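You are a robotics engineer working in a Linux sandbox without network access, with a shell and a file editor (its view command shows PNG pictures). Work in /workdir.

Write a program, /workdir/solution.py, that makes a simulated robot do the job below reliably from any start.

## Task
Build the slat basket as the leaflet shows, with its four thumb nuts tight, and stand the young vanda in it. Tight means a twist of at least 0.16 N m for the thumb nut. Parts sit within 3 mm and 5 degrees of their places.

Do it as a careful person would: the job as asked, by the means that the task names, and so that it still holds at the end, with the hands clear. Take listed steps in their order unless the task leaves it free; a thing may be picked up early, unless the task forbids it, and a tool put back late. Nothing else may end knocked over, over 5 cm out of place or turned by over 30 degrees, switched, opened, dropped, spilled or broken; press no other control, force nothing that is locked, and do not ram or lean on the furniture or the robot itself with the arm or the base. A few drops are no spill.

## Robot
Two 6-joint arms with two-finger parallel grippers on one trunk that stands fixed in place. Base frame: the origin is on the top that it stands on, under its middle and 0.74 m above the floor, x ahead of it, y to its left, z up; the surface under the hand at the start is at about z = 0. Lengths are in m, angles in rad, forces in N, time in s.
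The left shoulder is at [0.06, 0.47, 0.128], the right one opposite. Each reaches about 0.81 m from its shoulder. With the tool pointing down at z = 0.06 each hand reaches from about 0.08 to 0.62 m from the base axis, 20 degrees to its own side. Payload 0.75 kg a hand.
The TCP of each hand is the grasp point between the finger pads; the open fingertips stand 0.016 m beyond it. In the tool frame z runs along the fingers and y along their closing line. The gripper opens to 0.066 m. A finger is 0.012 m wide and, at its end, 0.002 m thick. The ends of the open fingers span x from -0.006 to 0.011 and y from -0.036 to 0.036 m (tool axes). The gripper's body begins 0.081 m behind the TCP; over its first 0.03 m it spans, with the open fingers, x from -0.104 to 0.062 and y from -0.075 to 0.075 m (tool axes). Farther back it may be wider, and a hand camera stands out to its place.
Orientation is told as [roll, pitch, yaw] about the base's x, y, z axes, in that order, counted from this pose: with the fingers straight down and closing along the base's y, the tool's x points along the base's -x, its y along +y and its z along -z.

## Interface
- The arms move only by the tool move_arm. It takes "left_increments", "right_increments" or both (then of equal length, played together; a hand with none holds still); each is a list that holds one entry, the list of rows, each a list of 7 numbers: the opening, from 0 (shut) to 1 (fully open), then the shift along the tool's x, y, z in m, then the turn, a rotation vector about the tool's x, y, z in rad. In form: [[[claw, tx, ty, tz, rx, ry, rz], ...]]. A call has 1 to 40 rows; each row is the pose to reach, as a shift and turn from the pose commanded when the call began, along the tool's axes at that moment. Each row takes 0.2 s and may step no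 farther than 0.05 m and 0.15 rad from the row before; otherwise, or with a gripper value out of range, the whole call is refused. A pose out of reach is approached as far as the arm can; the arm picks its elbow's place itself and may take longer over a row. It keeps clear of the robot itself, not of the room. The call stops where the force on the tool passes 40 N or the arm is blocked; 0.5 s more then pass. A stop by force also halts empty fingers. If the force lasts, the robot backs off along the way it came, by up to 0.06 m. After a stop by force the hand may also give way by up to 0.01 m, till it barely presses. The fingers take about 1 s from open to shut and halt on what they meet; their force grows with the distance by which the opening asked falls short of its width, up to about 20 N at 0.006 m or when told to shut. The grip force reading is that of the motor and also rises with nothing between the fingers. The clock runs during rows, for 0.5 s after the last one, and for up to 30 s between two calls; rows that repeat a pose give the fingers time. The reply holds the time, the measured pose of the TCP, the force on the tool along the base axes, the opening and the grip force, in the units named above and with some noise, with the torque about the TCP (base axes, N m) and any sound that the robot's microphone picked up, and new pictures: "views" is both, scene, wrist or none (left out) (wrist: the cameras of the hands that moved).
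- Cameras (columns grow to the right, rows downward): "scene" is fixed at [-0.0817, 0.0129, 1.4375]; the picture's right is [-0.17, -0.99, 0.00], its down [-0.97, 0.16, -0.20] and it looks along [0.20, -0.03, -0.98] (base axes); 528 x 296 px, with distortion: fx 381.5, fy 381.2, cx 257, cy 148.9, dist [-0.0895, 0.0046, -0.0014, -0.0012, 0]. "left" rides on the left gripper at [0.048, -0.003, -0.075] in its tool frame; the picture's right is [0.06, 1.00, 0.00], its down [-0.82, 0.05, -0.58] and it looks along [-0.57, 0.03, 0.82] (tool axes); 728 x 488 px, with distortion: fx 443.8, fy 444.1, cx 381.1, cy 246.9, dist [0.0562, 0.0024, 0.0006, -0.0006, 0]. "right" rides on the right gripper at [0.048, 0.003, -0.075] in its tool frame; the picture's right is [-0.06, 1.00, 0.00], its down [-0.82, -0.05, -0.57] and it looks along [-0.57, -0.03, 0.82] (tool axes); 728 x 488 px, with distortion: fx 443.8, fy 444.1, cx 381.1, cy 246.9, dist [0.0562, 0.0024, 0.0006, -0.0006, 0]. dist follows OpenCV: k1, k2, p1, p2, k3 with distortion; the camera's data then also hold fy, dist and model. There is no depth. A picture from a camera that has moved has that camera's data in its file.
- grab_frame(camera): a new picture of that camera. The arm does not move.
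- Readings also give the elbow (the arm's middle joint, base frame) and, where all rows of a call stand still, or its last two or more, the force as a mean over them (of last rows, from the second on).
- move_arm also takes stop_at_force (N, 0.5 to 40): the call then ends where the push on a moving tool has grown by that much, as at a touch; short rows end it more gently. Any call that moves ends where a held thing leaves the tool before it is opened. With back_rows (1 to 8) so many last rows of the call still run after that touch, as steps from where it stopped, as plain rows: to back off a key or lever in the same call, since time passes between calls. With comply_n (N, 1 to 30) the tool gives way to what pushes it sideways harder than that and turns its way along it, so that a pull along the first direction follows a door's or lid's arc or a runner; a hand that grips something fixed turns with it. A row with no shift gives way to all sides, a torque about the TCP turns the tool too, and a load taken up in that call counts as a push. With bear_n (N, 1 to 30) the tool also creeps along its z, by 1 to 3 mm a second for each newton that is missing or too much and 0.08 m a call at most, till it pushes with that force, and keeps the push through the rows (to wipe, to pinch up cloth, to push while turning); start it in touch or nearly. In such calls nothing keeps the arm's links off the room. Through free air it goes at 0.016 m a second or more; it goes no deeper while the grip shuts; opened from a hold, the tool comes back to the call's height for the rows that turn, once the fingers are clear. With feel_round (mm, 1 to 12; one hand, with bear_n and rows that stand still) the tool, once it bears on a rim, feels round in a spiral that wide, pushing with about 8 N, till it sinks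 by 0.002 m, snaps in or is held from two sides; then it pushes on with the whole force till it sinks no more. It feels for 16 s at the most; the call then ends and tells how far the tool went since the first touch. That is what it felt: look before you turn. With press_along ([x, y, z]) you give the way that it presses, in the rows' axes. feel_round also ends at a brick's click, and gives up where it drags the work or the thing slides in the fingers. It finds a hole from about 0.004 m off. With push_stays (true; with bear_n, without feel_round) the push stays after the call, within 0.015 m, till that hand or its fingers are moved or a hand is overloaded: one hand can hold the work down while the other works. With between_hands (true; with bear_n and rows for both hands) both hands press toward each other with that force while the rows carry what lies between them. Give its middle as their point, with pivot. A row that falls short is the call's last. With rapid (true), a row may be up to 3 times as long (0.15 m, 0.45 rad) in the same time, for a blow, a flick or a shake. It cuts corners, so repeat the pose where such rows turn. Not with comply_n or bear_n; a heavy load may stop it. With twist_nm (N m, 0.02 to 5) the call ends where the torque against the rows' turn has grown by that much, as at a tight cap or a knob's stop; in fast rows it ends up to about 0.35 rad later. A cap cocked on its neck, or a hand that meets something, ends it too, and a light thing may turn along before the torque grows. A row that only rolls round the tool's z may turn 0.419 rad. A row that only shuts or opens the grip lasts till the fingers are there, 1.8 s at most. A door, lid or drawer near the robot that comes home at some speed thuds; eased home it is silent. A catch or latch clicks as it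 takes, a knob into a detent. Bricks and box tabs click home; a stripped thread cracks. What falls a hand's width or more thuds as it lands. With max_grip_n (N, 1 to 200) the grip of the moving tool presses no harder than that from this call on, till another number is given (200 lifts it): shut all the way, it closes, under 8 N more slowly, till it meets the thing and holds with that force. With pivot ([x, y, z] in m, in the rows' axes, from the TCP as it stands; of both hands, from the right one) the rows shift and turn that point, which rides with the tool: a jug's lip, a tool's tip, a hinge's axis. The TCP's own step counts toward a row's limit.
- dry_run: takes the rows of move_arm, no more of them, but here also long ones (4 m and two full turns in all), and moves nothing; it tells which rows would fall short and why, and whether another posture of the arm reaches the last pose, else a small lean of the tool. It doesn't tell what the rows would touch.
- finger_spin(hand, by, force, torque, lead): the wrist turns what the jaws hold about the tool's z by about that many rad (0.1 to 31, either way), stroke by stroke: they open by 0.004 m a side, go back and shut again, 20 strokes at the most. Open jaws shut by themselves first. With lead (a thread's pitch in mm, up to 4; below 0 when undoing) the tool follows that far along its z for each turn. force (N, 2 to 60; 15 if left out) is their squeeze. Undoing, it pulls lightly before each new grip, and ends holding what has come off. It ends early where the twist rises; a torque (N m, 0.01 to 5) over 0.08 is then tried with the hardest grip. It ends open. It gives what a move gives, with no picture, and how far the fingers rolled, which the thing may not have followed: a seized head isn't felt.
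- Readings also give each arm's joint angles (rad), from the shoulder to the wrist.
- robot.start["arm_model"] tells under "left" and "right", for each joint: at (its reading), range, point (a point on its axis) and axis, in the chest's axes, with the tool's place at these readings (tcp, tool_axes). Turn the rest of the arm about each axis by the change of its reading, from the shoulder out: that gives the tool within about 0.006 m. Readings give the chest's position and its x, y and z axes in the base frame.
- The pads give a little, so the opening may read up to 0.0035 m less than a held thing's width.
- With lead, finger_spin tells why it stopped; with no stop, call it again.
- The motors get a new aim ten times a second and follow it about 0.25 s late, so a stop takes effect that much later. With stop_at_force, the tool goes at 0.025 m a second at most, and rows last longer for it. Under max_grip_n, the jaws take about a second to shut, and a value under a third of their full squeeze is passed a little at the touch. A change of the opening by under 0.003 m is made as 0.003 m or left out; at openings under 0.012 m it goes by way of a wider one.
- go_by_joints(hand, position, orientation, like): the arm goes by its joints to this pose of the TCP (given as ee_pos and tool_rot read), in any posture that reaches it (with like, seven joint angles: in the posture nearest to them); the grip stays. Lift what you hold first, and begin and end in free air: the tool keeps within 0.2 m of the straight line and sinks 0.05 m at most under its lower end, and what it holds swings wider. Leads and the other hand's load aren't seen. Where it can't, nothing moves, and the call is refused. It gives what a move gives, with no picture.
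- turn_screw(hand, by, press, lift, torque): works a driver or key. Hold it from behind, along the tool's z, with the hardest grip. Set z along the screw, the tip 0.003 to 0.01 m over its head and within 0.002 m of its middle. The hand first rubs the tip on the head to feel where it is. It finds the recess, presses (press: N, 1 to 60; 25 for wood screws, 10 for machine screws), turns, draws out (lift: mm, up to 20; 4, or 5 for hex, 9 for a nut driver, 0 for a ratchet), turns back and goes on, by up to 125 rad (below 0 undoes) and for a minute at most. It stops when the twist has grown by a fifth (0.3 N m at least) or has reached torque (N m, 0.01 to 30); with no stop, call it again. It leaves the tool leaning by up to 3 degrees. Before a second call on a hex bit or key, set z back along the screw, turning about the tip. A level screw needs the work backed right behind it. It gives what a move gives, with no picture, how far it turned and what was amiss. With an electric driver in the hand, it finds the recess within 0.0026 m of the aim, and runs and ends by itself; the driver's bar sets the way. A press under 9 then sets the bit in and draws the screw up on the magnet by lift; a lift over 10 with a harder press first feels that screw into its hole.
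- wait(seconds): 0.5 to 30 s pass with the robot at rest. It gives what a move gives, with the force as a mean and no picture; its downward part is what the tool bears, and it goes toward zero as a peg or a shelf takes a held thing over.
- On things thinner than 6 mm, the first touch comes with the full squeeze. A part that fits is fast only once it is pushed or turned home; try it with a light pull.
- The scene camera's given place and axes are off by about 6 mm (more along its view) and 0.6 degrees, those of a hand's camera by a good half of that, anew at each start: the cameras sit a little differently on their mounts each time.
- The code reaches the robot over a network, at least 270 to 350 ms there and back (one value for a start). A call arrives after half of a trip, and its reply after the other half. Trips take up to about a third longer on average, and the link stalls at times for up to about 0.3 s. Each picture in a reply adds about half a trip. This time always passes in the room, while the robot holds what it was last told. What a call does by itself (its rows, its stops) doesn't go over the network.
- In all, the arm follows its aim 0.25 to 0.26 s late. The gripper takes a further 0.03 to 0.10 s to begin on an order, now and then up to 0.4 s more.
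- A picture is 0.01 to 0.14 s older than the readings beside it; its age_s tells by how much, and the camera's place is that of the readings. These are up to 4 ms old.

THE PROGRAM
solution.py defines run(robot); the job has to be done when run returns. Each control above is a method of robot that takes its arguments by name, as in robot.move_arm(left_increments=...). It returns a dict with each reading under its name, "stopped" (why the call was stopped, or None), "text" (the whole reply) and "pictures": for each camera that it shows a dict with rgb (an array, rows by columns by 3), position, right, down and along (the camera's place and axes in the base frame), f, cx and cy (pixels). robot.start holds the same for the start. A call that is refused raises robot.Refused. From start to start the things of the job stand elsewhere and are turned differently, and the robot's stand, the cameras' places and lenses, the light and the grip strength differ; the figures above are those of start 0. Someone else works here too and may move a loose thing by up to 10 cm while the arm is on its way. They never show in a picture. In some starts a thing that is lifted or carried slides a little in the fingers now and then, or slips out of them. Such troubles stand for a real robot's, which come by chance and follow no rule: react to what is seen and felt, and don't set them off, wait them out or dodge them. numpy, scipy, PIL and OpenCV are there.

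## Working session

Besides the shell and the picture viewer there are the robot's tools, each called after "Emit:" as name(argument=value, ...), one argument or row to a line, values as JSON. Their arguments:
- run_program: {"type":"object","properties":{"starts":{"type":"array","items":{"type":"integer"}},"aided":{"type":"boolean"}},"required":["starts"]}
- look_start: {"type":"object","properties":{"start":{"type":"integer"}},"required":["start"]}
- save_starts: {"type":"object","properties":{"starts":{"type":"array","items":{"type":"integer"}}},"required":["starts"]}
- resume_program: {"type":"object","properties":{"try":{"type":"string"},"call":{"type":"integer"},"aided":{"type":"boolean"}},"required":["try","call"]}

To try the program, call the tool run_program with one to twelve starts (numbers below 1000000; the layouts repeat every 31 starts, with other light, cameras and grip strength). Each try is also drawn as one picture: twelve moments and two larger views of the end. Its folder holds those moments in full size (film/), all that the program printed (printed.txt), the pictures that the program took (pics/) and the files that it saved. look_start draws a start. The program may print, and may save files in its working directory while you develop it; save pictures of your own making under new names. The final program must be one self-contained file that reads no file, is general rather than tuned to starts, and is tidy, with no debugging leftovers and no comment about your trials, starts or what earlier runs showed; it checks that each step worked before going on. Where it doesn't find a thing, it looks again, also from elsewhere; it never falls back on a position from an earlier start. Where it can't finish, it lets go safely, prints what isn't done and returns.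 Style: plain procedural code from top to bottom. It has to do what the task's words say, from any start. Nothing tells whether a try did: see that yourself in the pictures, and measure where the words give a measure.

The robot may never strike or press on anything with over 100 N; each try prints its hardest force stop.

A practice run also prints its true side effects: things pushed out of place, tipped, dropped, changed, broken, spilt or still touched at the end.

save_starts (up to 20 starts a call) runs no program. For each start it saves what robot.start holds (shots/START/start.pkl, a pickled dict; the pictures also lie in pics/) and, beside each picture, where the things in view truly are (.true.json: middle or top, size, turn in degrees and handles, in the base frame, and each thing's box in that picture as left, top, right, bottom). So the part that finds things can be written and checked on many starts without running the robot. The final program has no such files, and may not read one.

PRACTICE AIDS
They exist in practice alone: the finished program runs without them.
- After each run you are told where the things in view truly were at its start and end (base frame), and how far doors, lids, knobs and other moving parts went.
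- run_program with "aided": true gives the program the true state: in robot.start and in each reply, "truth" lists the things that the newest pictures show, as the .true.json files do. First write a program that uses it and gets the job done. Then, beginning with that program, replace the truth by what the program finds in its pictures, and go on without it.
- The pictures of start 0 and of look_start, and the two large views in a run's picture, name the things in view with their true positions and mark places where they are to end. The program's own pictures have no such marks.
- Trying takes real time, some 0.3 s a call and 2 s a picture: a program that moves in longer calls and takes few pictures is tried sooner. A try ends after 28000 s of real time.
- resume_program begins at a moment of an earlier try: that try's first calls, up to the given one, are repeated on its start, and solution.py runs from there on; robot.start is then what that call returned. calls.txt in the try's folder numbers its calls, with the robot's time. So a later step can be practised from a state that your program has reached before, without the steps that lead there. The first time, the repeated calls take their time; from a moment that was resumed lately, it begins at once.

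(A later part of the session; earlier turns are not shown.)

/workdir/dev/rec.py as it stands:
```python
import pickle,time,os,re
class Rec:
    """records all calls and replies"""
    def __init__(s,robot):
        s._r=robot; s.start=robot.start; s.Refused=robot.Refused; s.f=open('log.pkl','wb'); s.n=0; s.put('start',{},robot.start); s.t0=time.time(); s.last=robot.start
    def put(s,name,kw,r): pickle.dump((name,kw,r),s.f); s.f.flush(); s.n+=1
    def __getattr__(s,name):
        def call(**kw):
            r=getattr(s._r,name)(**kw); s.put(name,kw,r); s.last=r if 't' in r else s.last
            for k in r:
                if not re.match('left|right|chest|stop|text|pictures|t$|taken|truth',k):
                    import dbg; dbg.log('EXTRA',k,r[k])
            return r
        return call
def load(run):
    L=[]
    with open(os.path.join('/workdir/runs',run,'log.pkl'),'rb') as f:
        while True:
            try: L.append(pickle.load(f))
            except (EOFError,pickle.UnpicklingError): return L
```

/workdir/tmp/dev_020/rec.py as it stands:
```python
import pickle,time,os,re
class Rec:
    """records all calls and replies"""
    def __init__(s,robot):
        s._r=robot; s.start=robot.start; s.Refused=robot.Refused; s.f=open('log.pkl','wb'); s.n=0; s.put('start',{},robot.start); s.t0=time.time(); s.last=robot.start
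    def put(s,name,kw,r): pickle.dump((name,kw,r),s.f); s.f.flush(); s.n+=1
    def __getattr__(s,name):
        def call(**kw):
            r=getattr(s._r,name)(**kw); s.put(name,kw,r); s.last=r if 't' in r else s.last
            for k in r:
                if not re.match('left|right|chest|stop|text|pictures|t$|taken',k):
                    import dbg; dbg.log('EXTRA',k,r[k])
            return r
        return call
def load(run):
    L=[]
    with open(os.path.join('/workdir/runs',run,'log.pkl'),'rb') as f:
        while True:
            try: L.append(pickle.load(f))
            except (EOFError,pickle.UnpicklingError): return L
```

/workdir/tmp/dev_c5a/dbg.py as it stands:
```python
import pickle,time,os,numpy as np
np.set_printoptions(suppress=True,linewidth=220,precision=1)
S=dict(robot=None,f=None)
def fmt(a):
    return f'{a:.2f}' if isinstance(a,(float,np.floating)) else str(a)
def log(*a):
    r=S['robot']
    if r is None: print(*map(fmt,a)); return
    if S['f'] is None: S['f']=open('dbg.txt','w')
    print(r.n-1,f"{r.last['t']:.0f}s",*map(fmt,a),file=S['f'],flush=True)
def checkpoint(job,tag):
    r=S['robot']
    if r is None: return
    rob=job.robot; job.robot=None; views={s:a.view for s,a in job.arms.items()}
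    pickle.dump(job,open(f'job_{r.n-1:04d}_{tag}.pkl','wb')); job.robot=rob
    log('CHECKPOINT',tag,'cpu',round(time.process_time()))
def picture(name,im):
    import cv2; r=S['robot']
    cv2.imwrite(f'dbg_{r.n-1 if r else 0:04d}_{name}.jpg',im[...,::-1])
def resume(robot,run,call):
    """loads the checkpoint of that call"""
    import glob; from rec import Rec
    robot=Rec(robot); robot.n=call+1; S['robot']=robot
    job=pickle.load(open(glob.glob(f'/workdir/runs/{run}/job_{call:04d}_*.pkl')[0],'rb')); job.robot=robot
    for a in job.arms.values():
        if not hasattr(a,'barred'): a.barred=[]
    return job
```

View /workdir/runs/022_start0/film.png

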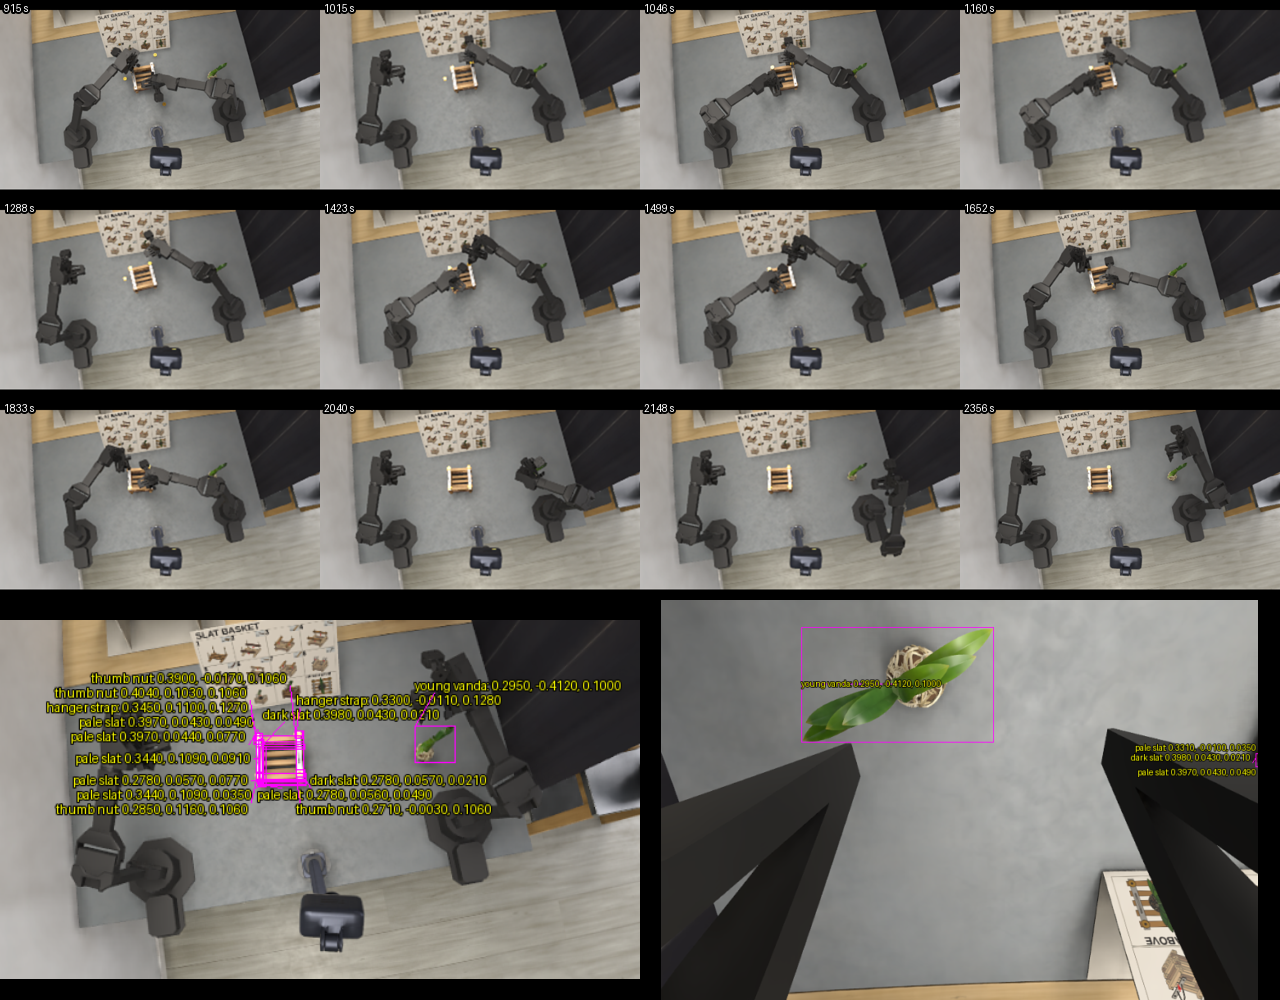

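```bash
cd /workdir; grep '  centre' runs/022_start0/dbg.txt | cut -c1-100 | awk '{printf "%s | ", $0; if (NR%2==0) print ""}' | sed 's/centre//g; s/  */ /g' | head -70; grep CHECKPOINT runs/020_start0/dbg.txt | cut -c1-50 | awk '{printf "%s | ", $0; if (NR%3==0) print ""}'
```

```text
390 920s [-1.8 -0.6 -0.1] 0.89 nut [ 59.5 58.4 100.3] | 394 927s [ 0.7 0.6 -0.7] 0.95 nut [ 59.1 58.7 100.4] | 
420 961s [ 1.1 0.9 -1.5] 0.92 nut [ 58.9 58.6 100. ] | 462 1048s [-1.6 1.4 -0.9] 0.93 nut [ 59.2 -60.3 106.1] | 
466 1055s [-1.8 1. -0.7] 0.91 nut [ 60.6 -58.4 105.9] | 470 1063s [-1.1 -0.4 1.2] 0.94 nut [ 61.1 -57.5 105.9] | 
473 1069s [-2. 0.5 -1.5] 0.97 nut [ 61.5 -56.8 105.4] | 477 1076s [-1.3 -0. -2. ] 0.89 nut [ 61.9 -56.1 105.1] | 
479 1079s [-1.1 -0. -1.4] 0.91 nut [ 61.8 -56.3 105.1] | 483 1086s [-1.6 0.5 0.9] 0.92 nut [ 61.8 -55.6 105. ] | 
487 1094s [-0.3 -0.1 5. ] 0.95 nut [ 62.6 -55. 104.8] | 489 1096s [-1.9 0.5 -0.3] 0.92 nut [ 62.5 -55. 104.8] | 
493 1104s [-0.3 0.6 -1. ] 0.94 nut [ 63. -54.3 104.4] | 496 1110s [-0.7 0.4 -1.6] 0.88 nut [ 63.2 -53.8 104.5] | 
500 1117s [-0.8 0.4 2.5] 0.91 nut [ 63. -53.6 104.3] | 504 1124s [-1.2 0.1 -3.9] 0.91 nut [ 63.5 -53.3 103.9] | 
506 1127s [-1.4 -0. 1.6] 0.94 nut [ 63.4 -53.4 104.1] | 510 1134s [-1. 1.3 0.3] 0.97 nut [ 64.3 -52.5 103.6] | 
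514 1142s [-1.2 -0.3 -2.1] 0.86 nut [ 64.4 -52.1 103.7] | 516 1144s [ 0.3 -0.5 3. ] 0.92 nut [ 64.3 -52.1 103.8] | 
520 1151s [-1.4 -0.2 0.2] 0.92 nut [ 64.5 -51.9 103.4] | 524 1158s [-1.2 0.7 0.1] 0.89 nut [ 65. -51.4 103.2] | 
527 1164s [-1.2 0.1 -0.3] 0.92 nut [ 64.9 -51.3 103.2] | 530 1170s [-1.5 0.9 -0.6] 0.88 nut [ 65.1 -51.2 102.6] | 
534 1178s [-0.7 -1. 1.3] 0.95 nut [ 65.1 -50.8 102.8] | 537 1183s [-0.2 -0.6 1.3] 0.92 nut [ 65.2 -50.6 102.4] | 
540 1189s [-1.4 -0.3 -2.6] 0.86 nut [ 65.5 -50.5 102.1] | 542 1192s [-0.5 0.9 -0.8] 0.89 nut [ 65.8 -50.2 102.2] | 
545 1198s [0.6 0.6 4.9] 0.84 nut [ 65.6 -50.4 102.4] | 547 1200s [0.3 0.9 0.9] 0.87 nut [ 65.8 -50.3 101.9] | 
550 1206s [-0.7 0.6 0.4] 0.89 nut [ 65.8 -49.9 102. ] | 553 1212s [-1.1 0.8 -0.1] 0.88 nut [ 66.4 -49.3 101.5] | 
556 1218s [-1.8 0.1 -0.1] 0.91 nut [ 66.3 -49.2 101.6] | 560 1225s [-0. 1.4 2. ] 0.87 nut [ 67. -48.4 101.3] | 
564 1232s [-1.6 -0.1 -0.6] 0.91 nut [ 67.3 -48.2 101.2] | 576 1249s [-0.4 0.2 -0.2] 0.89 nut [ 67.4 -47.7 100.6] | 
620 1352s [-0.5 1. 0.1] 0.93 nut [-60.3 60.5 105.7] | 623 1358s [-1.6 1.3 0.8] 0.95 nut [-59.2 61.8 105.7] | 
627 1366s [-2.2 0.3 1.4] 0.94 nut [-57.2 63.9 105.5] | 631 1373s [-0.6 0.1 1.5] 0.91 nut [-57.8 63.6 105.4] | 
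634 1379s [-2.4 -0. 1.8] 0.94 nut [-56.6 65.2 105. ] | 638 1386s [-0.6 -0.6 0.8] 0.92 nut [-56.5 65.3 104.9] | 
641 1392s [-0.4 -0.3 0.6] 0.94 nut [-57.2 65.1 104.6] | 644 1398s [0.5 1.6 0.4] 0.93 nut [-58.3 64.9 104.5] | 
647 1405s [0.4 1.7 0.2] 0.90 nut [-58.3 65.7 104.4] | 650 1411s [1.8 1.8 0. ] 0.91 nut [-59.3 64.3 103.9] | 
654 1418s [-0.6 1.8 -0.1] 0.93 nut [-59.9 66.2 103.9] | 658 1425s [-0.9 1.6 -0.1] 0.93 nut [-60.6 66.9 103.5] | 
662 1432s [0.1 1.2 0.2] 0.93 nut [-60.3 68.4 103.3] | 665 1438s [ 1.7 -0. -0.2] 0.93 nut [-62.2 65.9 103.3] | 
669 1446s [ 1.2 0.9 -0.2] 0.93 nut [-63.3 63.9 103.1] | 673 1453s [-1.9 2.5 -0.2] 0.95 nut [-63. 69.3 102.6] | 
675 1456s [ 1.5 1.6 -0.5] 0.91 nut [-64.1 67.9 102.8] | 679 1463s [-2.2 0.6 0.2] 0.95 nut [-63.6 70.6 102.5] | 
683 1470s [1.3 0.1 0.3] 0.93 nut [-64.1 69.3 102.7] | 687 1477s [1. 0.2 0.4] 0.92 nut [-65.5 66.6 102.3] | 
690 1483s [ 0.7 -0.1 0.6] 0.90 nut [-65.1 66.8 102. ] | 693 1489s [0.3 0.4 0.8] 0.92 nut [-64.8 67.6 102. ] | 
696 1495s [0.6 0.3 1.4] 0.93 nut [-64.8 67.4 101.7] | 699 1501s [ 1.2 -0.1 1.3] 0.92 nut [-65.3 66.5 101.6] | 
702 1507s [0.1 0.6 1.6] 0.89 nut [-64.4 67.5 101.5] | 706 1515s [-0.8 1.1 1.7] 0.90 nut [-64.3 68.6 101.4] | 
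710 1522s [1.2 0.3 1.3] 0.92 nut [-65.3 66.6 100.8] | 713 1528s [0.1 0.6 1.3] 0.90 nut [-64.8 68. 100.9] | 
763 1654s [-1.1 0.7 -0.9] 0.88 nut [-60.2 -59.1 105.8] | 766 1660s [-1.8 1. -0.7] 0.89 nut [-60. -59.1 105.6] | 
770 1668s [ 0.1 3.1 -0.4] 0.96 nut [-63.4 -54. 105.4] | 774 1675s [-0.9 3. -0.2] 0.95 nut [-63.7 -53.5 105.3] | 
778 1682s [0.1 2.7 0.8] 0.91 nut [-64.8 -51.8 105. ] | 782 1690s [-1.4 2.9 0.9] 0.86 nut [-65.5 -50.2 104.5] | 
786 1697s [-0.6 2.6 2.5] 0.91 nut [-66.9 -48.5 104.5] | 790 1704s [-1.1 2.2 -2.3] 0.97 nut [-67.8 -46.9 104.5] | 
792 1707s [ 0.9 0.9 -1.1] 0.95 nut [-67.7 -47. 104.7] | 796 1714s [-0.8 2.3 1. ] 0.95 nut [-69.8 -44.2 104.1] | 
800 1721s [0.1 2.4 2.6] 0.91 nut [-70.3 -43.5 104.1] | 804 1729s [-0.7 1.7 -0.5] 0.93 nut [-71. -41.8 103.6] | 
808 1736s [ 0.3 2. -0.8] 0.95 nut [-71.6 -40.9 103.4] | 812 1743s [-0. 2.2 -1.1] 0.93 nut [-72.1 -40.3 103.3] | 
816 1751s [0.2 1.2 0.9] 0.90 nut [-73.2 -39.1 103.1] | 819 1757s [-0.3 0.7 2.1] 0.87 nut [-73. -39.8 103. ] | 
823 1764s [-0.5 2. 0.1] 0.93 nut [-73.6 -38.7 102.8] | 827 1772s [ 0.1 1. -0.4] 0.90 nut [-74.4 -37.7 102.6] | 
830 1778s [-1. 0.8 -1.6] 0.90 nut [-74.3 -37.6 102.3] | 837 1788s [-0.7 0.7 0.5] 0.92 nut [-73.8 -38.5 102.2] | 
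846 1801s [-0.2 1.6 2.5] 0.89 nut [-74.3 -38.8 102.1] | 856 1815s [-1.4 1.7 0.6] 0.90 nut [-74.7 -37.8 101.8] | 
866 1829s [0.2 1.8 0.5] 0.91 nut [-75.3 -36. 101.4] | 876 1843s [-0.2 2.1 -0.2] 0.86 nut [-75.4 -36. 101.2] | 
888 1859s [-0.2 1.6 -0.9] 0.84 nut [-75.8 -35. 101.3] | 891 1866s [ 0.2 1.3 -0.6] 0.91 nut [-75.8 -35.5 100.9] | 
901 1880s [-0.8 1.9 -0.1] 0.88 nut [-75.9 -34.9 100.5] | 912 1894s [-0.2 1.2 -0.5] 0.89 nut [-76.7 -33.5 100.5] | 
28 130s CHECKPOINT p0 cpu 9 real 153 [  1.8  -8.5  | 44 168s CHECKPOINT p1 cpu 11 real 202 [ -1.1 -21.7 | 63 215s CHECKPOINT p2 cpu 12 real 259 [  0.7 -15.8 | 
79 250s CHECKPOINT p3 cpu 13 real 309 [  0.7 -15.8 | 97 294s CHECKPOINT p4 cpu 14 real 369 [ -1.9 -20.5 | 115 331s CHECKPOINT p5 cpu 15 real 433 [  0.2 -17. | 
130 372s CHECKPOINT p6 cpu 16 real 505 [  1.9 -12. | 145 404s CHECKPOINT p7 cpu 17 real 558 [  1.9 -12. | 161 440s CHECKPOINT p8 cpu 17 real 609 [ -0.6 -21. | 
177 473s CHECKPOINT p9 cpu 18 real 654 [  0.3 -14. | 191 510s CHECKPOINT p10 cpu 19 real 710 [ -1.8  -9 | 209 546s CHECKPOINT p11 cpu 20 real 757 [ -1.8  -9 | 
249 620s CHECKPOINT p12 cpu 21 real 883 [  1.5 -21 | 285 691s CHECKPOINT p13 cpu 24 real 986 [ -2.2 -13 | 302 731s CHECKPOINT p14 cpu 27 real 1042 [ -0.4 -1 | 
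```

```bash
cd /workdir; grep -n 'vanda\|VANDA' dev/m_find.py dev/m_shape.py dev/m_plan.py dev/m_est.py | head -30; sed -n '/^def vanda_points/,$p' dev/m_find.py | head -5; awk '/^VANDA|^# -.*vanda/{p=1} p' dev/m_find.py
```

```text
dev/m_find.py:175:    return joined([BASE] + [moved_shape(SHAPES[kind], seat, 2) for kind, seat in job.placed if kind != 'vanda'])
dev/m_find.py:230:# ---------------------------------------------------------------- finding the vanda by its green
dev/m_find.py:249:def fit_vanda(job, views, start, reach=.005):
dev/m_find.py:250:    """Slides and turns the vanda from start till its stem and its leaves' ribs lie on green; gives the pose and how green they are."""
dev/m_find.py:257:            score = green_votes(job, views, carry(poses, VANDA)).mean(1)
dev/m_find.py:263:def find_vanda(job, views):
dev/m_find.py:264:    """The pose of the standing vanda, from its stem over the root ball; None if the pictures don't agree on one."""
dev/m_find.py:269:    T, green = fit_vanda(job, views, poses[np.argmax(green_votes(job, views, carry(poses, VANDA)).sum(1))])
dev/m_shape.py:23:VANDA = np.vstack([STEM] + [(1 - t) ** 2 * np.array([0, 0, foot]) + 2 * t * (1 - t) * np.array([.4 * x, .4 * y, bend]) + t * t * np.array([x, y, z])
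dev/m_shape.py:25:VANDA_BOXES = np.array([[0, 0, .025, .028, .028, .028], [0, 0, .09, .008, .008, .04], [0, 0, .16, .07, .016, .035]])
dev/m_plan.py:31:          'vanda': [block(-.027, .027, -.027, .027, 0, .05), block(-.083, .083, -.016, .016, .115, .2)]}
dev/m_plan.py:52:         'vanda': np.vstack([[[0, 0, .022, .031]], chain((0, 0, .05), (0, 0, .15), .0075)]
# ---------------------------------------------------------------- finding the vanda by its green

def green_of(job, view):
    red, green, blue = np.moveaxis(cv2.GaussianBlur(view.rgb / job.grey[view.side], (0, 0), 1), -1, 0)
    return cv2.GaussianBlur(np.clip((green - np.maximum(red, blue)) / (green + .06) / .08 - 1.5, -1, 1).astype(np.float32), (0, 0), 2.8)


def green_votes(job, views, points):
    """For each point, how green the pictures are there, summed over those that show it."""
    votes = np.zeros(points.shape[:-1])
    for view in views:
        if not hasattr(view, 'green'):
            view.green = green_of(job, view)
        seen = carry(inverse(camera_of(job, view)), points)
        pixels = project(view, seen)
        votes += sample(view.green, pixels) * (in_sight(view, pixels) & (seen[..., 2] > .05))
    return votes


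def fit_vanda(job, views, start, reach=.005):
    """Slides and turns the vanda from start till its stem and its leaves' ribs lie on green; gives the pose and how green they are."""
    fits = []
    for T in both_ways(start):
        for spread in np.geomspace(reach, .0003, 9):
            x, y, swing, spin = job.dice.normal(0, spread, (4, 160)) * (np.arange(160) > 0)
            middle = shift(*carry(T, STEM)[-1])
            poses = middle @ flat_pose(x, y, 8 * swing) @ inverse(middle) @ T @ turn(2, 15 * spin)
            score = green_votes(job, views, carry(poses, VANDA)).mean(1)
            T = poses[np.argmax(score)]
        fits.append((T, score.max()))
    return max(fits, key=lambda fit: fit[1])


def find_vanda(job, views):
    """The pose of the standing vanda, from its stem over the root ball; None if the pictures don't agree on one."""
    x, y = np.mgrid[-.1:.7:.005, -.66:.66:.005]
    stem = np.mean([green_votes(job, views, np.dstack([x, y, z + 0 * x])) for z in np.linspace(.062, .13, 6)], 0)
    best = np.argmax(stem - .3 * np.maximum(green_votes(job, views, np.dstack([x, y, .02 + 0 * x])), 0))
    poses = flat_pose(x.flat[best], y.flat[best], np.radians(np.arange(0, 360, 3)))
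    T, green = fit_vanda(job, views, poses[np.argmax(green_votes(job, views, carry(poses, VANDA)).sum(1))])
    return T if green > .6 else None
```

```bash
cd /workdir; cat dev/ds.py; ls runs/022_start0/pics | tail -5; ls runs/022_start0/pics | wc -l; python3 - <<'EOF'
import sys; sys.path.insert(0,'dev')
import pickle,numpy as np,cv2
from rec import load
L=load('022_start0')
ims=[]
for c in (936,958):
    n,kw,r=L[c-389]
    ims.append(r['pictures']['right']['rgb'][...,::-1])
ims+= [cv2.imread(f'runs/022_start0/dbg_0933_vanda{k}.jpg') for k in (0,1)]
cv2.imwrite('tmp/a.png',np.vstack([np.hstack(ims[:2]),np.hstack(ims[2:])]))
EOF
cat dev/m_shape.py | sed -n 15,57p
```

```text
# sheet of debug pictures: ds.py run out pattern...
import sys,glob,cv2; sys.path.insert(0,'/workdir/dev')
from sheet import sheet
fs=[f for p in sys.argv[3:] for f in sorted(glob.glob(f'/workdir/runs/{sys.argv[1]}/dbg_*{p}*.jpg'))]
ims=[cv2.imread(f)[...,::-1].copy() for f in fs]
sheet(ims,2 if len(ims)<=4 else 3,f'/workdir/tmp/{sys.argv[2]}.png',labels=[f.split('dbg_')[1][:-4] for f in fs],scale=1 if len(ims)<=4 else .7)
997_right.png
998_right.json
998_right.png
999_right.json
999_right.png
378
NUT = (joined([ring_shape((0, 0, NUT_TALL), .0113, 48), ring_shape((0, 0, NUT_TALL), .0025, 16)])[0], np.array([[0, 0, .0058, .0085, .0085, .0058]]))
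BASE = joined([box_shape((0, y, .0073), (.07475, .00787, .0065)) for y in (-PITCH, PITCH)]
              + [box_shape((x, 0, .021), (.00787, .07475, .0064)) for x in (-.029, 0, .029)]
              + [part for x, y in CORNERS for part in (rod_shape((x, y, .016), (x, y, .095), .00218), rod_shape((x, y, .097), (x, y, .11), .00236),
                                                       ring_shape((x, y, ROD_TOP), .00145, 8))])
LEAVES = np.array([[78, 5, 139, 108, 149], [-70, -9, 147, 115, 156], [62, -5, 154, 122, 159], [-54, 1, 163, 128, 168],     # tip, then the
                   [45, 4, 168, 135, 170], [-36, 0, 181, 142, 180], [27, 2, 187, 148, 184], [-19, 1, 196, 152, 189]]) / 1000  # heights of foot and bend
STEM = np.linspace([0, 0, .06], [0, 0, .11], 20)
VANDA = np.vstack([STEM] + [(1 - t) ** 2 * np.array([0, 0, foot]) + 2 * t * (1 - t) * np.array([.4 * x, .4 * y, bend]) + t * t * np.array([x, y, z])
                            for x, y, z, foot, bend in LEAVES for t in np.linspace(.35, .95, 7)])
VANDA_BOXES = np.array([[0, 0, .025, .028, .028, .028], [0, 0, .09, .008, .008, .04], [0, 0, .16, .07, .016, .035]])
SHAPES = {'pale': SLAT, 'dark': SLAT, 'strap': STRAP, 'nut': NUT, 'base': BASE}

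# ---------------------------------------------------------------- the hand as its camera sees it

MOUNT = {'left': twist_pose([.04784, -.00279, -.07441, -.4904, -.462, 1.4594]),
         'right': twist_pose([.04786, .00298, -.07361, -.4693, -.4985, 1.5744])}
FINGER_OUTLINE = {-1: np.array([[17.46, 22.26, -30], [8.65, -.03, 16.75], [-1.38, -.35, 15.81], [-18.28, 4.42, -30]]) / 1000,
                  1: np.array([[17.16, 23.29, -30], [8.41, .46, 17.13], [-1.47, 0, 15.84], [-18.48, 4.83, -30]]) / 1000}
KNUCKLE = np.array([[30.5, 3, -50], [30.5, 32, -50], [-25, 32, -50], [-25, 5, -50]]) / 1000


def on_finger(points, sign, width):
    return (points + [0, width / 2, 0]) * [1, sign, 1]


def finger_shape(width):
    rows = []
    for sign, outline in FINGER_OUTLINE.items():
        points = on_finger(outline, sign, width)
        rows += [line_rows(a + .08 * (b - a), b - .08 * (b - a), step=.001) for a, b in zip(points, points[1:])]
    return np.vstack(rows), np.zeros((0, 6))


def finger_mask(view, mount, width):
    mask = np.zeros(view.masked.shape, np.uint8)
    for sign, outline in FINGER_OUTLINE.items():
        wedge = np.vstack([outline, outline[[0, 3]] + .4 * (outline[[0, 3]] - outline[[1, 2]])])
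        for corners in (wedge, KNUCKLE):
            points = np.vstack([np.linspace(a, b, 8) for a, b in zip(corners, np.roll(corners, 1, 0))])
            pixels = project(view, carry(inverse(mount), on_finger(points, sign, width)))
            cv2.fillConvexPoly(mask, cv2.convexHull(pixels.round().astype(np.int32)), 1)
    return cv2.dilate(mask, np.ones((9, 9), np.uint8)) > 0
```

View /workdir/tmp/a.png

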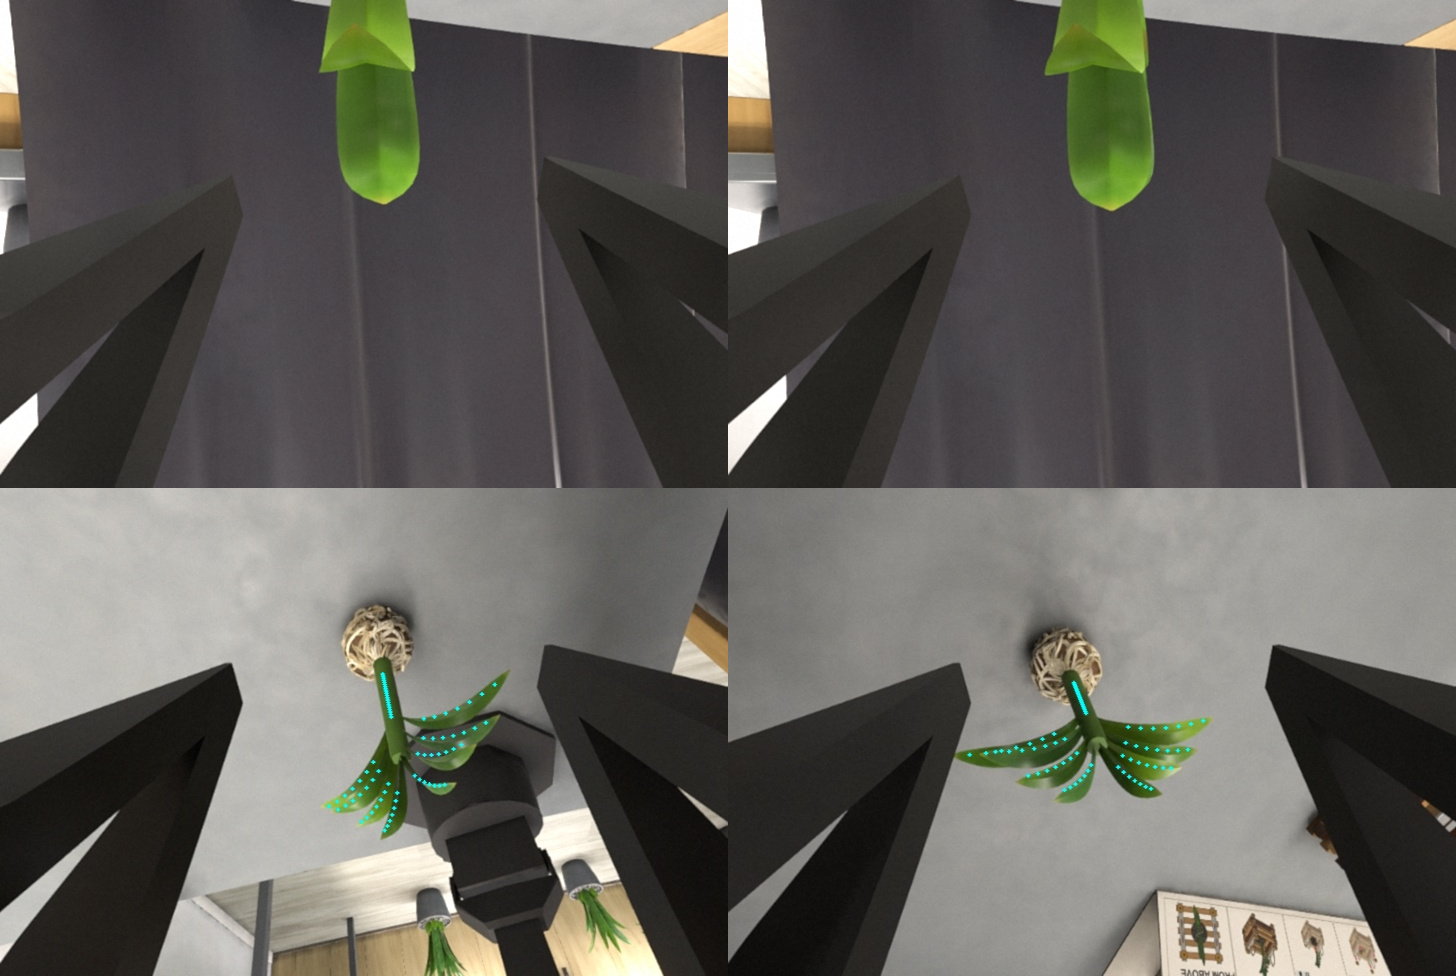

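```bash
cd /workdir; cat dev/m_plan.py; sed -n 1,60p dev/m_kin.py
```

```text
from m_est import *

# ---------------------------------------------------------------- keeping clear: the hand as solids, the room as balls

TRAVEL_GAP, ABOVE_ALL, ROOM_HALF_WIDTH, SHELF_DEPTH = .02, .215, .69, .36
LEAFLET_HALF_WIDTH, LEAFLET_TALL, LEAFLET_LEAN = .213, .32, .42


def frustum(z0, first, z1, second):
    """Outward planes and corners of the solid between two rectangles (x from, x to, y from, y to), z0 > z1."""
    planes = [[0, 0, 1, -z0], [0, 0, -1, z1]]
    for k in range(4):
        slope = (second[k] - first[k]) / (z1 - z0)
        planes.append(np.array([k < 2, k >= 2, -slope, slope * z0 - first[k]]) * (-1, 1)[k % 2] / np.hypot(1, slope))
    return np.array(planes), np.array([[r[i], r[j], z] for z, r in ((z0, first), (z1, second)) for i in (0, 1) for j in (2, 3)])


def block(x0, x1, y0, y1, z0, z1):
    return frustum(z1, (x0, x1, y0, y1), z0, (x0, x1, y0, y1))


def moved_solid(solid, T):
    return solid[0] @ inverse(T), carry(T, solid[1])


HAND_BODY = [block(-.021, .024, -.078, .078, -.102, -.073), block(.042, .065, -.012, .012, -.095, -.072), block(.02, .045, -.008, .008, -.092, -.08),
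             block(-.112, -.035, -.028, .028, -.145, -.096), block(-.038, .038, -.038, .038, -.235, -.09)]
FINGER = [frustum(.0165, (-.003, .01, 0, .003), -.045, (-.027, .031, .002, .029)), block(-.027, .031, .002, .029, -.074, -.045)]
SOLIDS = {'pale': [block(-.075, .075, -.008, .008, 0, SLAT_TALL)], 'nut': [block(-.011, .011, -.011, .011, 0, NUT_TALL)],
          'strap': [block(-.075, .075, -.008, .008, 0, STRAP_TALL), block(-.027, .027, -.002, .002, 0, .061)],
          'vanda': [block(-.027, .027, -.027, .027, 0, .05), block(-.083, .083, -.016, .016, .115, .2)]}
SOLIDS['dark'] = SOLIDS['pale']


def hand_solids(opening, load=None):
    fingers = [moved_solid(part, np.diag([1., sign, 1, 1]) @ shift(y=opening / 2)) for part in FINGER for sign in (-1, 1)]
    return HAND_BODY + fingers + ([moved_solid(part, load.pose) for part in SOLIDS[load.kind]] if load else [])


def chain(a, b, radius, step=None):
    count = int(norm(np.subtract(b, a)) / (step or radius)) + 2
    return np.c_[np.linspace(a, b, count), np.full(count, radius)]


def moved_balls(balls, T):
    return np.c_[carry(T, balls[:, :3]), balls[:, 3]]


SLAT_BALLS = chain((-.067, 0, .0055), (.067, 0, .0055), .009)
BALLS = {'pale': SLAT_BALLS, 'dark': SLAT_BALLS, 'nut': np.array([[0, 0, .002, .0135]]),
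         'strap': np.vstack([chain((-.068, 0, -.005), (.068, 0, -.005), .01)] + [chain(a, b, .0025, .007) for a, b in zip(HOOP, HOOP[1:])]),
         'vanda': np.vstack([[[0, 0, .022, .031]], chain((0, 0, .05), (0, 0, .15), .0075)]
                            + [chain((0, 0, .128), (side * x, 0, z), .012) for x, z in ((.045, .142), (.05, .168), (.032, .185), (.01, .19)) for side in (-1, 1)]
                            + [chain((side * .045, 0, .142), (side * .072, 0, .142), .012) for side in (-1, 1)]),
         'base': np.vstack([moved_balls(SLAT_BALLS, shift(y=y)) for y in (-PITCH, PITCH)]
                           + [moved_balls(SLAT_BALLS, flat_pose(x, 0, np.pi / 2, SLAT_TALL)) for x in (-.029, 0, .029)]
                           + [chain((x, y, .016), (x, y, ROD_TOP - .0025), .0025, .007) for x, y in CORNERS])}
FIXTURES = np.vstack([[[0, 0, .02, .055], [-.005, 0, .07, .042]], chain((-.02, 0, .1), (-.05, 0, .7), .028)]
                     + [np.array([[0, 0, -.2, .232], [0, 0, .04, .066], [0, 0, .12, .06], [-.1, 0, 0, .06]]) + [*at[:2], 0, 0] for at in SHOULDER.values()])


def leaflet_balls(T):
    edge = LEAFLET_HALF_WIDTH - .018
    rows = [chain((0, -edge, up), (0, edge, up), .02, .022) for up in np.linspace(.005, LEAFLET_TALL - .015, 15)]
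    foot = [chain((.03, y, -.01), (.16, y, -.01), .02) for y in (-edge, edge)]
    return moved_balls(np.vstack([moved_balls(np.vstack(rows), turn(1, LEAFLET_LEAN) @ shift(x=.018)), *foot]), T)


def true_frames(job, side, q):
    return arm_frames(side, q + joint_errors(side, q, job.mean[ARM_SLOT[side]]))


def arm_balls(job, arm):
    shoulder, elbow, wrist, tcp = true_frames(job, arm.side, arm.q)
    hand = [chain((0, 0, 0), (0, 0, -.06), .035), chain((0, -.045, -.105), (0, .045, -.105), .04), chain((.04, 0, -.095), (-.075, 0, -.125), .04), chain((0, 0, -.14), (0, 0, -.2), .055)]
    return np.vstack([chain(shoulder[:3, 3], elbow[:3, 3], .055), chain(elbow[:3, 3], wrist[:3, 3], .05), moved_balls(np.vstack(hand), tcp)])


def other_arm(job, arm):
    return job.arms[SIDES[arm.side == 'left']]


def room_balls(job, skip=()):
    """Balls that fill everything standing on the table."""
    things = [thing for thing in job.things if not among(thing, skip)]
    balls = [FIXTURES, job.leaflet_balls] + [moved_balls(BALLS[thing.kind], pose_of(job, thing)) for thing in things]
    if among(job.base, things):
        balls += [moved_balls(BALLS[kind], pose_of(job, job.base) @ seat) for kind, seat in job.placed]
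    return np.vstack(balls)


def gap_to_segment(a, b, balls):
    way, offset = (b - a)[:, None], balls[:, :3] - a[:, None]
    along = np.clip((offset * way).sum(-1) / (way * way).sum(-1), 0, 1)
    return (norm(offset - along[..., None] * way) - balls[:, 3]).min(1, initial=1.)


def clearance(job, side, q, solids, balls, floor=0.):
    """For each row of joints, the least distance of the hand's solids and the arm from the balls, the table and the walls."""
    shoulder, elbow, wrist, tcp = true_frames(job, side, np.atleast_2d(q))
    planes, corners = np.array([solid[0] for solid in solids], np.float32), carry(tcp, np.vstack([solid[1] for solid in solids]))
    low, high = corners.min((0, 1)) - .04, corners.max((0, 1)) + .04
    near = balls[((balls[:, :3] + balls[:, 3:] > low) & (balls[:, :3] - balls[:, 3:] < high)).all(1)]
    local = carry(inverse(tcp), near[:, :3]).astype(np.float32)
    beyond = [np.maximum(*[local @ planes[:, j, :3].T + planes[:, j, 3] for j in (k, k + 1)]) for k in (0, 2, 4)]
    depth = np.sqrt(sum(np.maximum(b, 0) ** 2 for b in beyond)) + np.minimum(np.max(beyond, 0), 0)
    tall = balls[(balls[:, 2] + balls[:, 3] > .07) & (norm(balls[:, :2] - SHOULDER[side][:2]) > .01)]
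    room = carry(inverse(job.room), corners)
    return np.min([(depth - near[:, 3:]).min((1, 2), initial=.04), corners[..., 2].min(1) - floor,
                   ROOM_HALF_WIDTH - np.abs(room[..., 1]).max(1), SHELF_DEPTH - room[..., 0].max(1),
                   gap_to_segment(shoulder[:, :3, 3], elbow[:, :3, 3], tall) - .06, gap_to_segment(elbow[:, :3, 3], wrist[:, :3, 3], tall) - .04], 0)


def dense_path(side, path, step=.012):
    rows = [path[:1]]
    for a, b in zip(path, path[1:]):
        rows.append(np.linspace(a, b, int(np.abs(b - a) @ [.45, .45, .3, .2, .2, .1] / step) + 2)[1:])
    return np.vstack(rows)


def route(job, arm, goal, floor=0.):
    """Joint waypoints to the goal that keep the travel gap, less only near the ends; None where there is no way."""
    solids, start = hand_solids(max(arm.opening, arm.width), arm.load), arm.q
    balls = np.vstack([room_balls(job), arm_balls(job, other_arm(job, arm))])
    ends = clearance(job, arm.side, np.array([start, goal]), solids, balls, floor) - .0015
    lifts = job.dice.normal([0, -.3, 0, 0, 0, 0], [.15, .25, .3, .1, .1, .2], (330, 2, 6)) * np.linspace(.15, 1.4, 330)[:, None, None]
    lifts[..., 4] -= lifts[..., 1] + lifts[..., 2]
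    shares = np.sort(np.clip(job.dice.uniform(-.3, 1.3, (330, 2, 1)), 0, 1), 1)
    vias = start + shares * (goal - start) + lifts
    for via in [vias[0, :0]] + [via[k % 3 == 1:2 - (k % 3 == 2)] for k, via in enumerate(vias) if joint_room(via).min() > .03]:
        path = np.vstack([start, via, goal])
        q = dense_path(arm.side, path)
        run = np.r_[0, np.cumsum(norm(np.diff(forward(arm.side, q)[:, :3, 3], axis=0)))]
        need = np.minimum(TRAVEL_GAP, np.minimum(ends[0] + .15 * run, ends[1] + .15 * (run[-1] - run)))
        if all((clearance(job, arm.side, q[k::4], solids, balls, floor) >= need[k::4]).all() for k in range(min(4, len(q)))):
            return path[1:]
    return None


def blocked_sight(job, eye, points, skip=()):
    """Which points lie behind something tall."""
    balls = room_balls(job, skip)
    return gap_to_segment(np.broadcast_to(eye, points.shape), points, balls[balls[:, 2] + balls[:, 3] > .04]) < .004
import cv2
import numpy as np
from types import SimpleNamespace as Record
from scipy.linalg import block_diag
from scipy.spatial.transform import Rotation
from dbg import log, checkpoint, picture  #D

SIDES = ('left', 'right')
SHOULDER = {'left': np.array([.06, .47, .128]), 'right': np.array([.06, -.47, .128])}
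UPPER_ARM, ELBOW_LEAD, FOREARM, HAND = np.hypot(.0596, .3), np.arctan2(.0596, .3), .3, .1997
JOINT_LOW = np.array([-2.9, -1.6, .22, -2.0, .3, -2.95])
JOINT_HIGH = np.array([2.9, 1.17, 3.0, 2.0, 2.11, 2.95])
DOWN = np.diag([-1., 1., -1., 1.])
FINGERTIP, FULL_OPEN = .016, .066


# ---------------------------------------------------------------- poses

def turn(axis, angle):
    """Homogeneous rotation about x (0), y (1) or z (2); angle may be an array."""
    angle = np.asarray(angle, float)
    i, j = (axis + 1) % 3, (axis + 2) % 3
    T = np.zeros(angle.shape + (4, 4))
    T[..., axis, axis] = T[..., 3, 3] = 1
    T[..., i, i] = T[..., j, j] = np.cos(angle)
    T[..., j, i] = np.sin(angle)
    T[..., i, j] = -np.sin(angle)
    return T


def shift(x=0., y=0., z=0.):
    x, y, z = np.broadcast_arrays(x, y, z)
    T = np.zeros(x.shape + (4, 4)) + np.eye(4)
    T[..., :3, 3] = np.stack([x, y, z], -1)
    return T


def flat_pose(x, y, yaw, z=0.):
    return shift(x, y, z) @ turn(2, yaw)


def twist_pose(v):
    T = shift(*v[:3])
    T[:3, :3] = cv2.Rodrigues(np.array(v[3:6], float))[0]
    return T


def pose_twist(T):
    return np.r_[T[:3, 3], Rotation.from_matrix(T[:3, :3]).as_rotvec()]


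def inverse(T):
    return np.linalg.inv(T)


def carry(T, points):
    return np.asarray(points) @ np.swapaxes(T[..., :3, :3], -1, -2) + T[..., None, :3, 3]


def yaw_of(T):
```

```bash
cd /workdir; ls start0 start0/pics; python3 - <<'EOF'
import json,glob
for f in glob.glob('shots/0/pics/*true.json')[:1]+glob.glob('shots/0/*true.json')[:1]:
    d=json.load(open(f)); d=d if isinstance(d,list) else d
    print(f, type(d), (d.keys() if isinstance(d,dict) else ''))
    T=d if isinstance(d,list) else d.get('things')
    for t in T:
        if 'vanda' in t['name'] or 'nut' in t['name']: print(t)
    if isinstance(d,dict):
        for k in d:
            if k!='things': print(k,d[k])
EOF
sed -n 60,117p dev/m_kin.py
```

```text
start0:
pics

start0/pics:
000_left.json
000_left.png
000_right.json
000_right.png
000_scene.json
000_scene.png
shots/0/pics/000_scene.true.json <class 'dict'> dict_keys(['time_s', 'things'])
{'name': 'young vanda', 'centre': [0.295, -0.412, 0.1], 'size': [0.158, 0.058, 0.199], 'yaw': -68.0, 'tilt': 0, 'foot_top_z': [0.0, 0.199], 'box': [342, 87, 375, 117]}
{'name': 'thumb nut', 'centre': [0.375, 0.144, 0.006], 'size': [0.023, 0.023, 0.012], 'yaw': -80.0, 'tilt': 0, 'foot_top_z': [0.0, 0.012], 'box': [204, 111, 209, 117]}
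time_s 0.0
def yaw_of(T):
    return np.arctan2(T[..., 1, 0], T[..., 0, 0])


def both_ways(T):
    return T @ turn(2, [0, np.pi])


def wrap(angle, period=2 * np.pi):
    return (angle + period / 2) % period - period / 2


def norm(v):
    return np.linalg.norm(v, axis=-1)


# ---------------------------------------------------------------- arm geometry

def arm_frames(side, q):
    """Frames at the shoulder, the elbow, the wrist and the TCP."""
    q = np.asarray(q)
    shoulder = shift(*SHOULDER[side]) @ turn(2, q[..., 0]) @ turn(1, q[..., 1])
    elbow = shoulder @ shift(.0596, 0, .3) @ turn(1, q[..., 2])
    wrist = elbow @ shift(z=FOREARM) @ turn(2, q[..., 3]) @ turn(1, q[..., 4])
    return shoulder, elbow, wrist, wrist @ turn(2, q[..., 5]) @ shift(z=HAND)


def forward(side, q):
    return arm_frames(side, q)[3]


def solve_joints(side, T):
    """Elbow-up joint angles for TCP poses; nan where the arm is too short."""
    w = T[..., :3, 3] - HAND * T[..., :3, 2] - SHOULDER[side]
    reach, q1 = norm(w), np.arctan2(w[..., 1], w[..., 0])
    cosine = (reach ** 2 - UPPER_ARM ** 2 - FOREARM ** 2) / (2 * UPPER_ARM * FOREARM)
    bend = np.where(np.abs(cosine) < 1, np.arccos(np.clip(cosine, -1, 1)), np.nan)
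    upper = np.arctan2(norm(w[..., :2]), w[..., 2]) - np.arctan2(FOREARM * np.sin(bend), UPPER_ARM + FOREARM * np.cos(bend))
    R = turn(1, -upper - bend) @ turn(2, -q1) @ T
    return np.stack([q1, upper - ELBOW_LEAD, bend + ELBOW_LEAD, np.arctan2(R[..., 1, 2], R[..., 0, 2]),
                     np.arctan2(norm(R[..., :2, 2]), R[..., 2, 2]), np.arctan2(R[..., 2, 1], -R[..., 2, 0])], -1)


def joint_room(q):
    """How far the joints are from the limits that the program keeps; the elbow is kept bent."""
    low = JOINT_LOW + [0, 0, ELBOW_LEAD, 0, 0, 0]
    return np.nan_to_num(np.minimum(q - low, JOINT_HIGH - q).min(-1), nan=-1.)


def read_pose(reply, side):
    T = shift(*reply[side + '_ee_pos'])
    T[:3, :3] = Rotation.from_euler('xyz', reply[side + '_tool_rot']).as_matrix()
    return T @ DOWN


def hand_pose(x, y, z, yaw, lean=0., sway=0.):
    """Fingers down, the camera looking towards yaw; lean tips the fingers that way."""
    return flat_pose(x, y, yaw, z) @ turn(1, -np.asarray(lean)) @ turn(0, sway) @ DOWN
```

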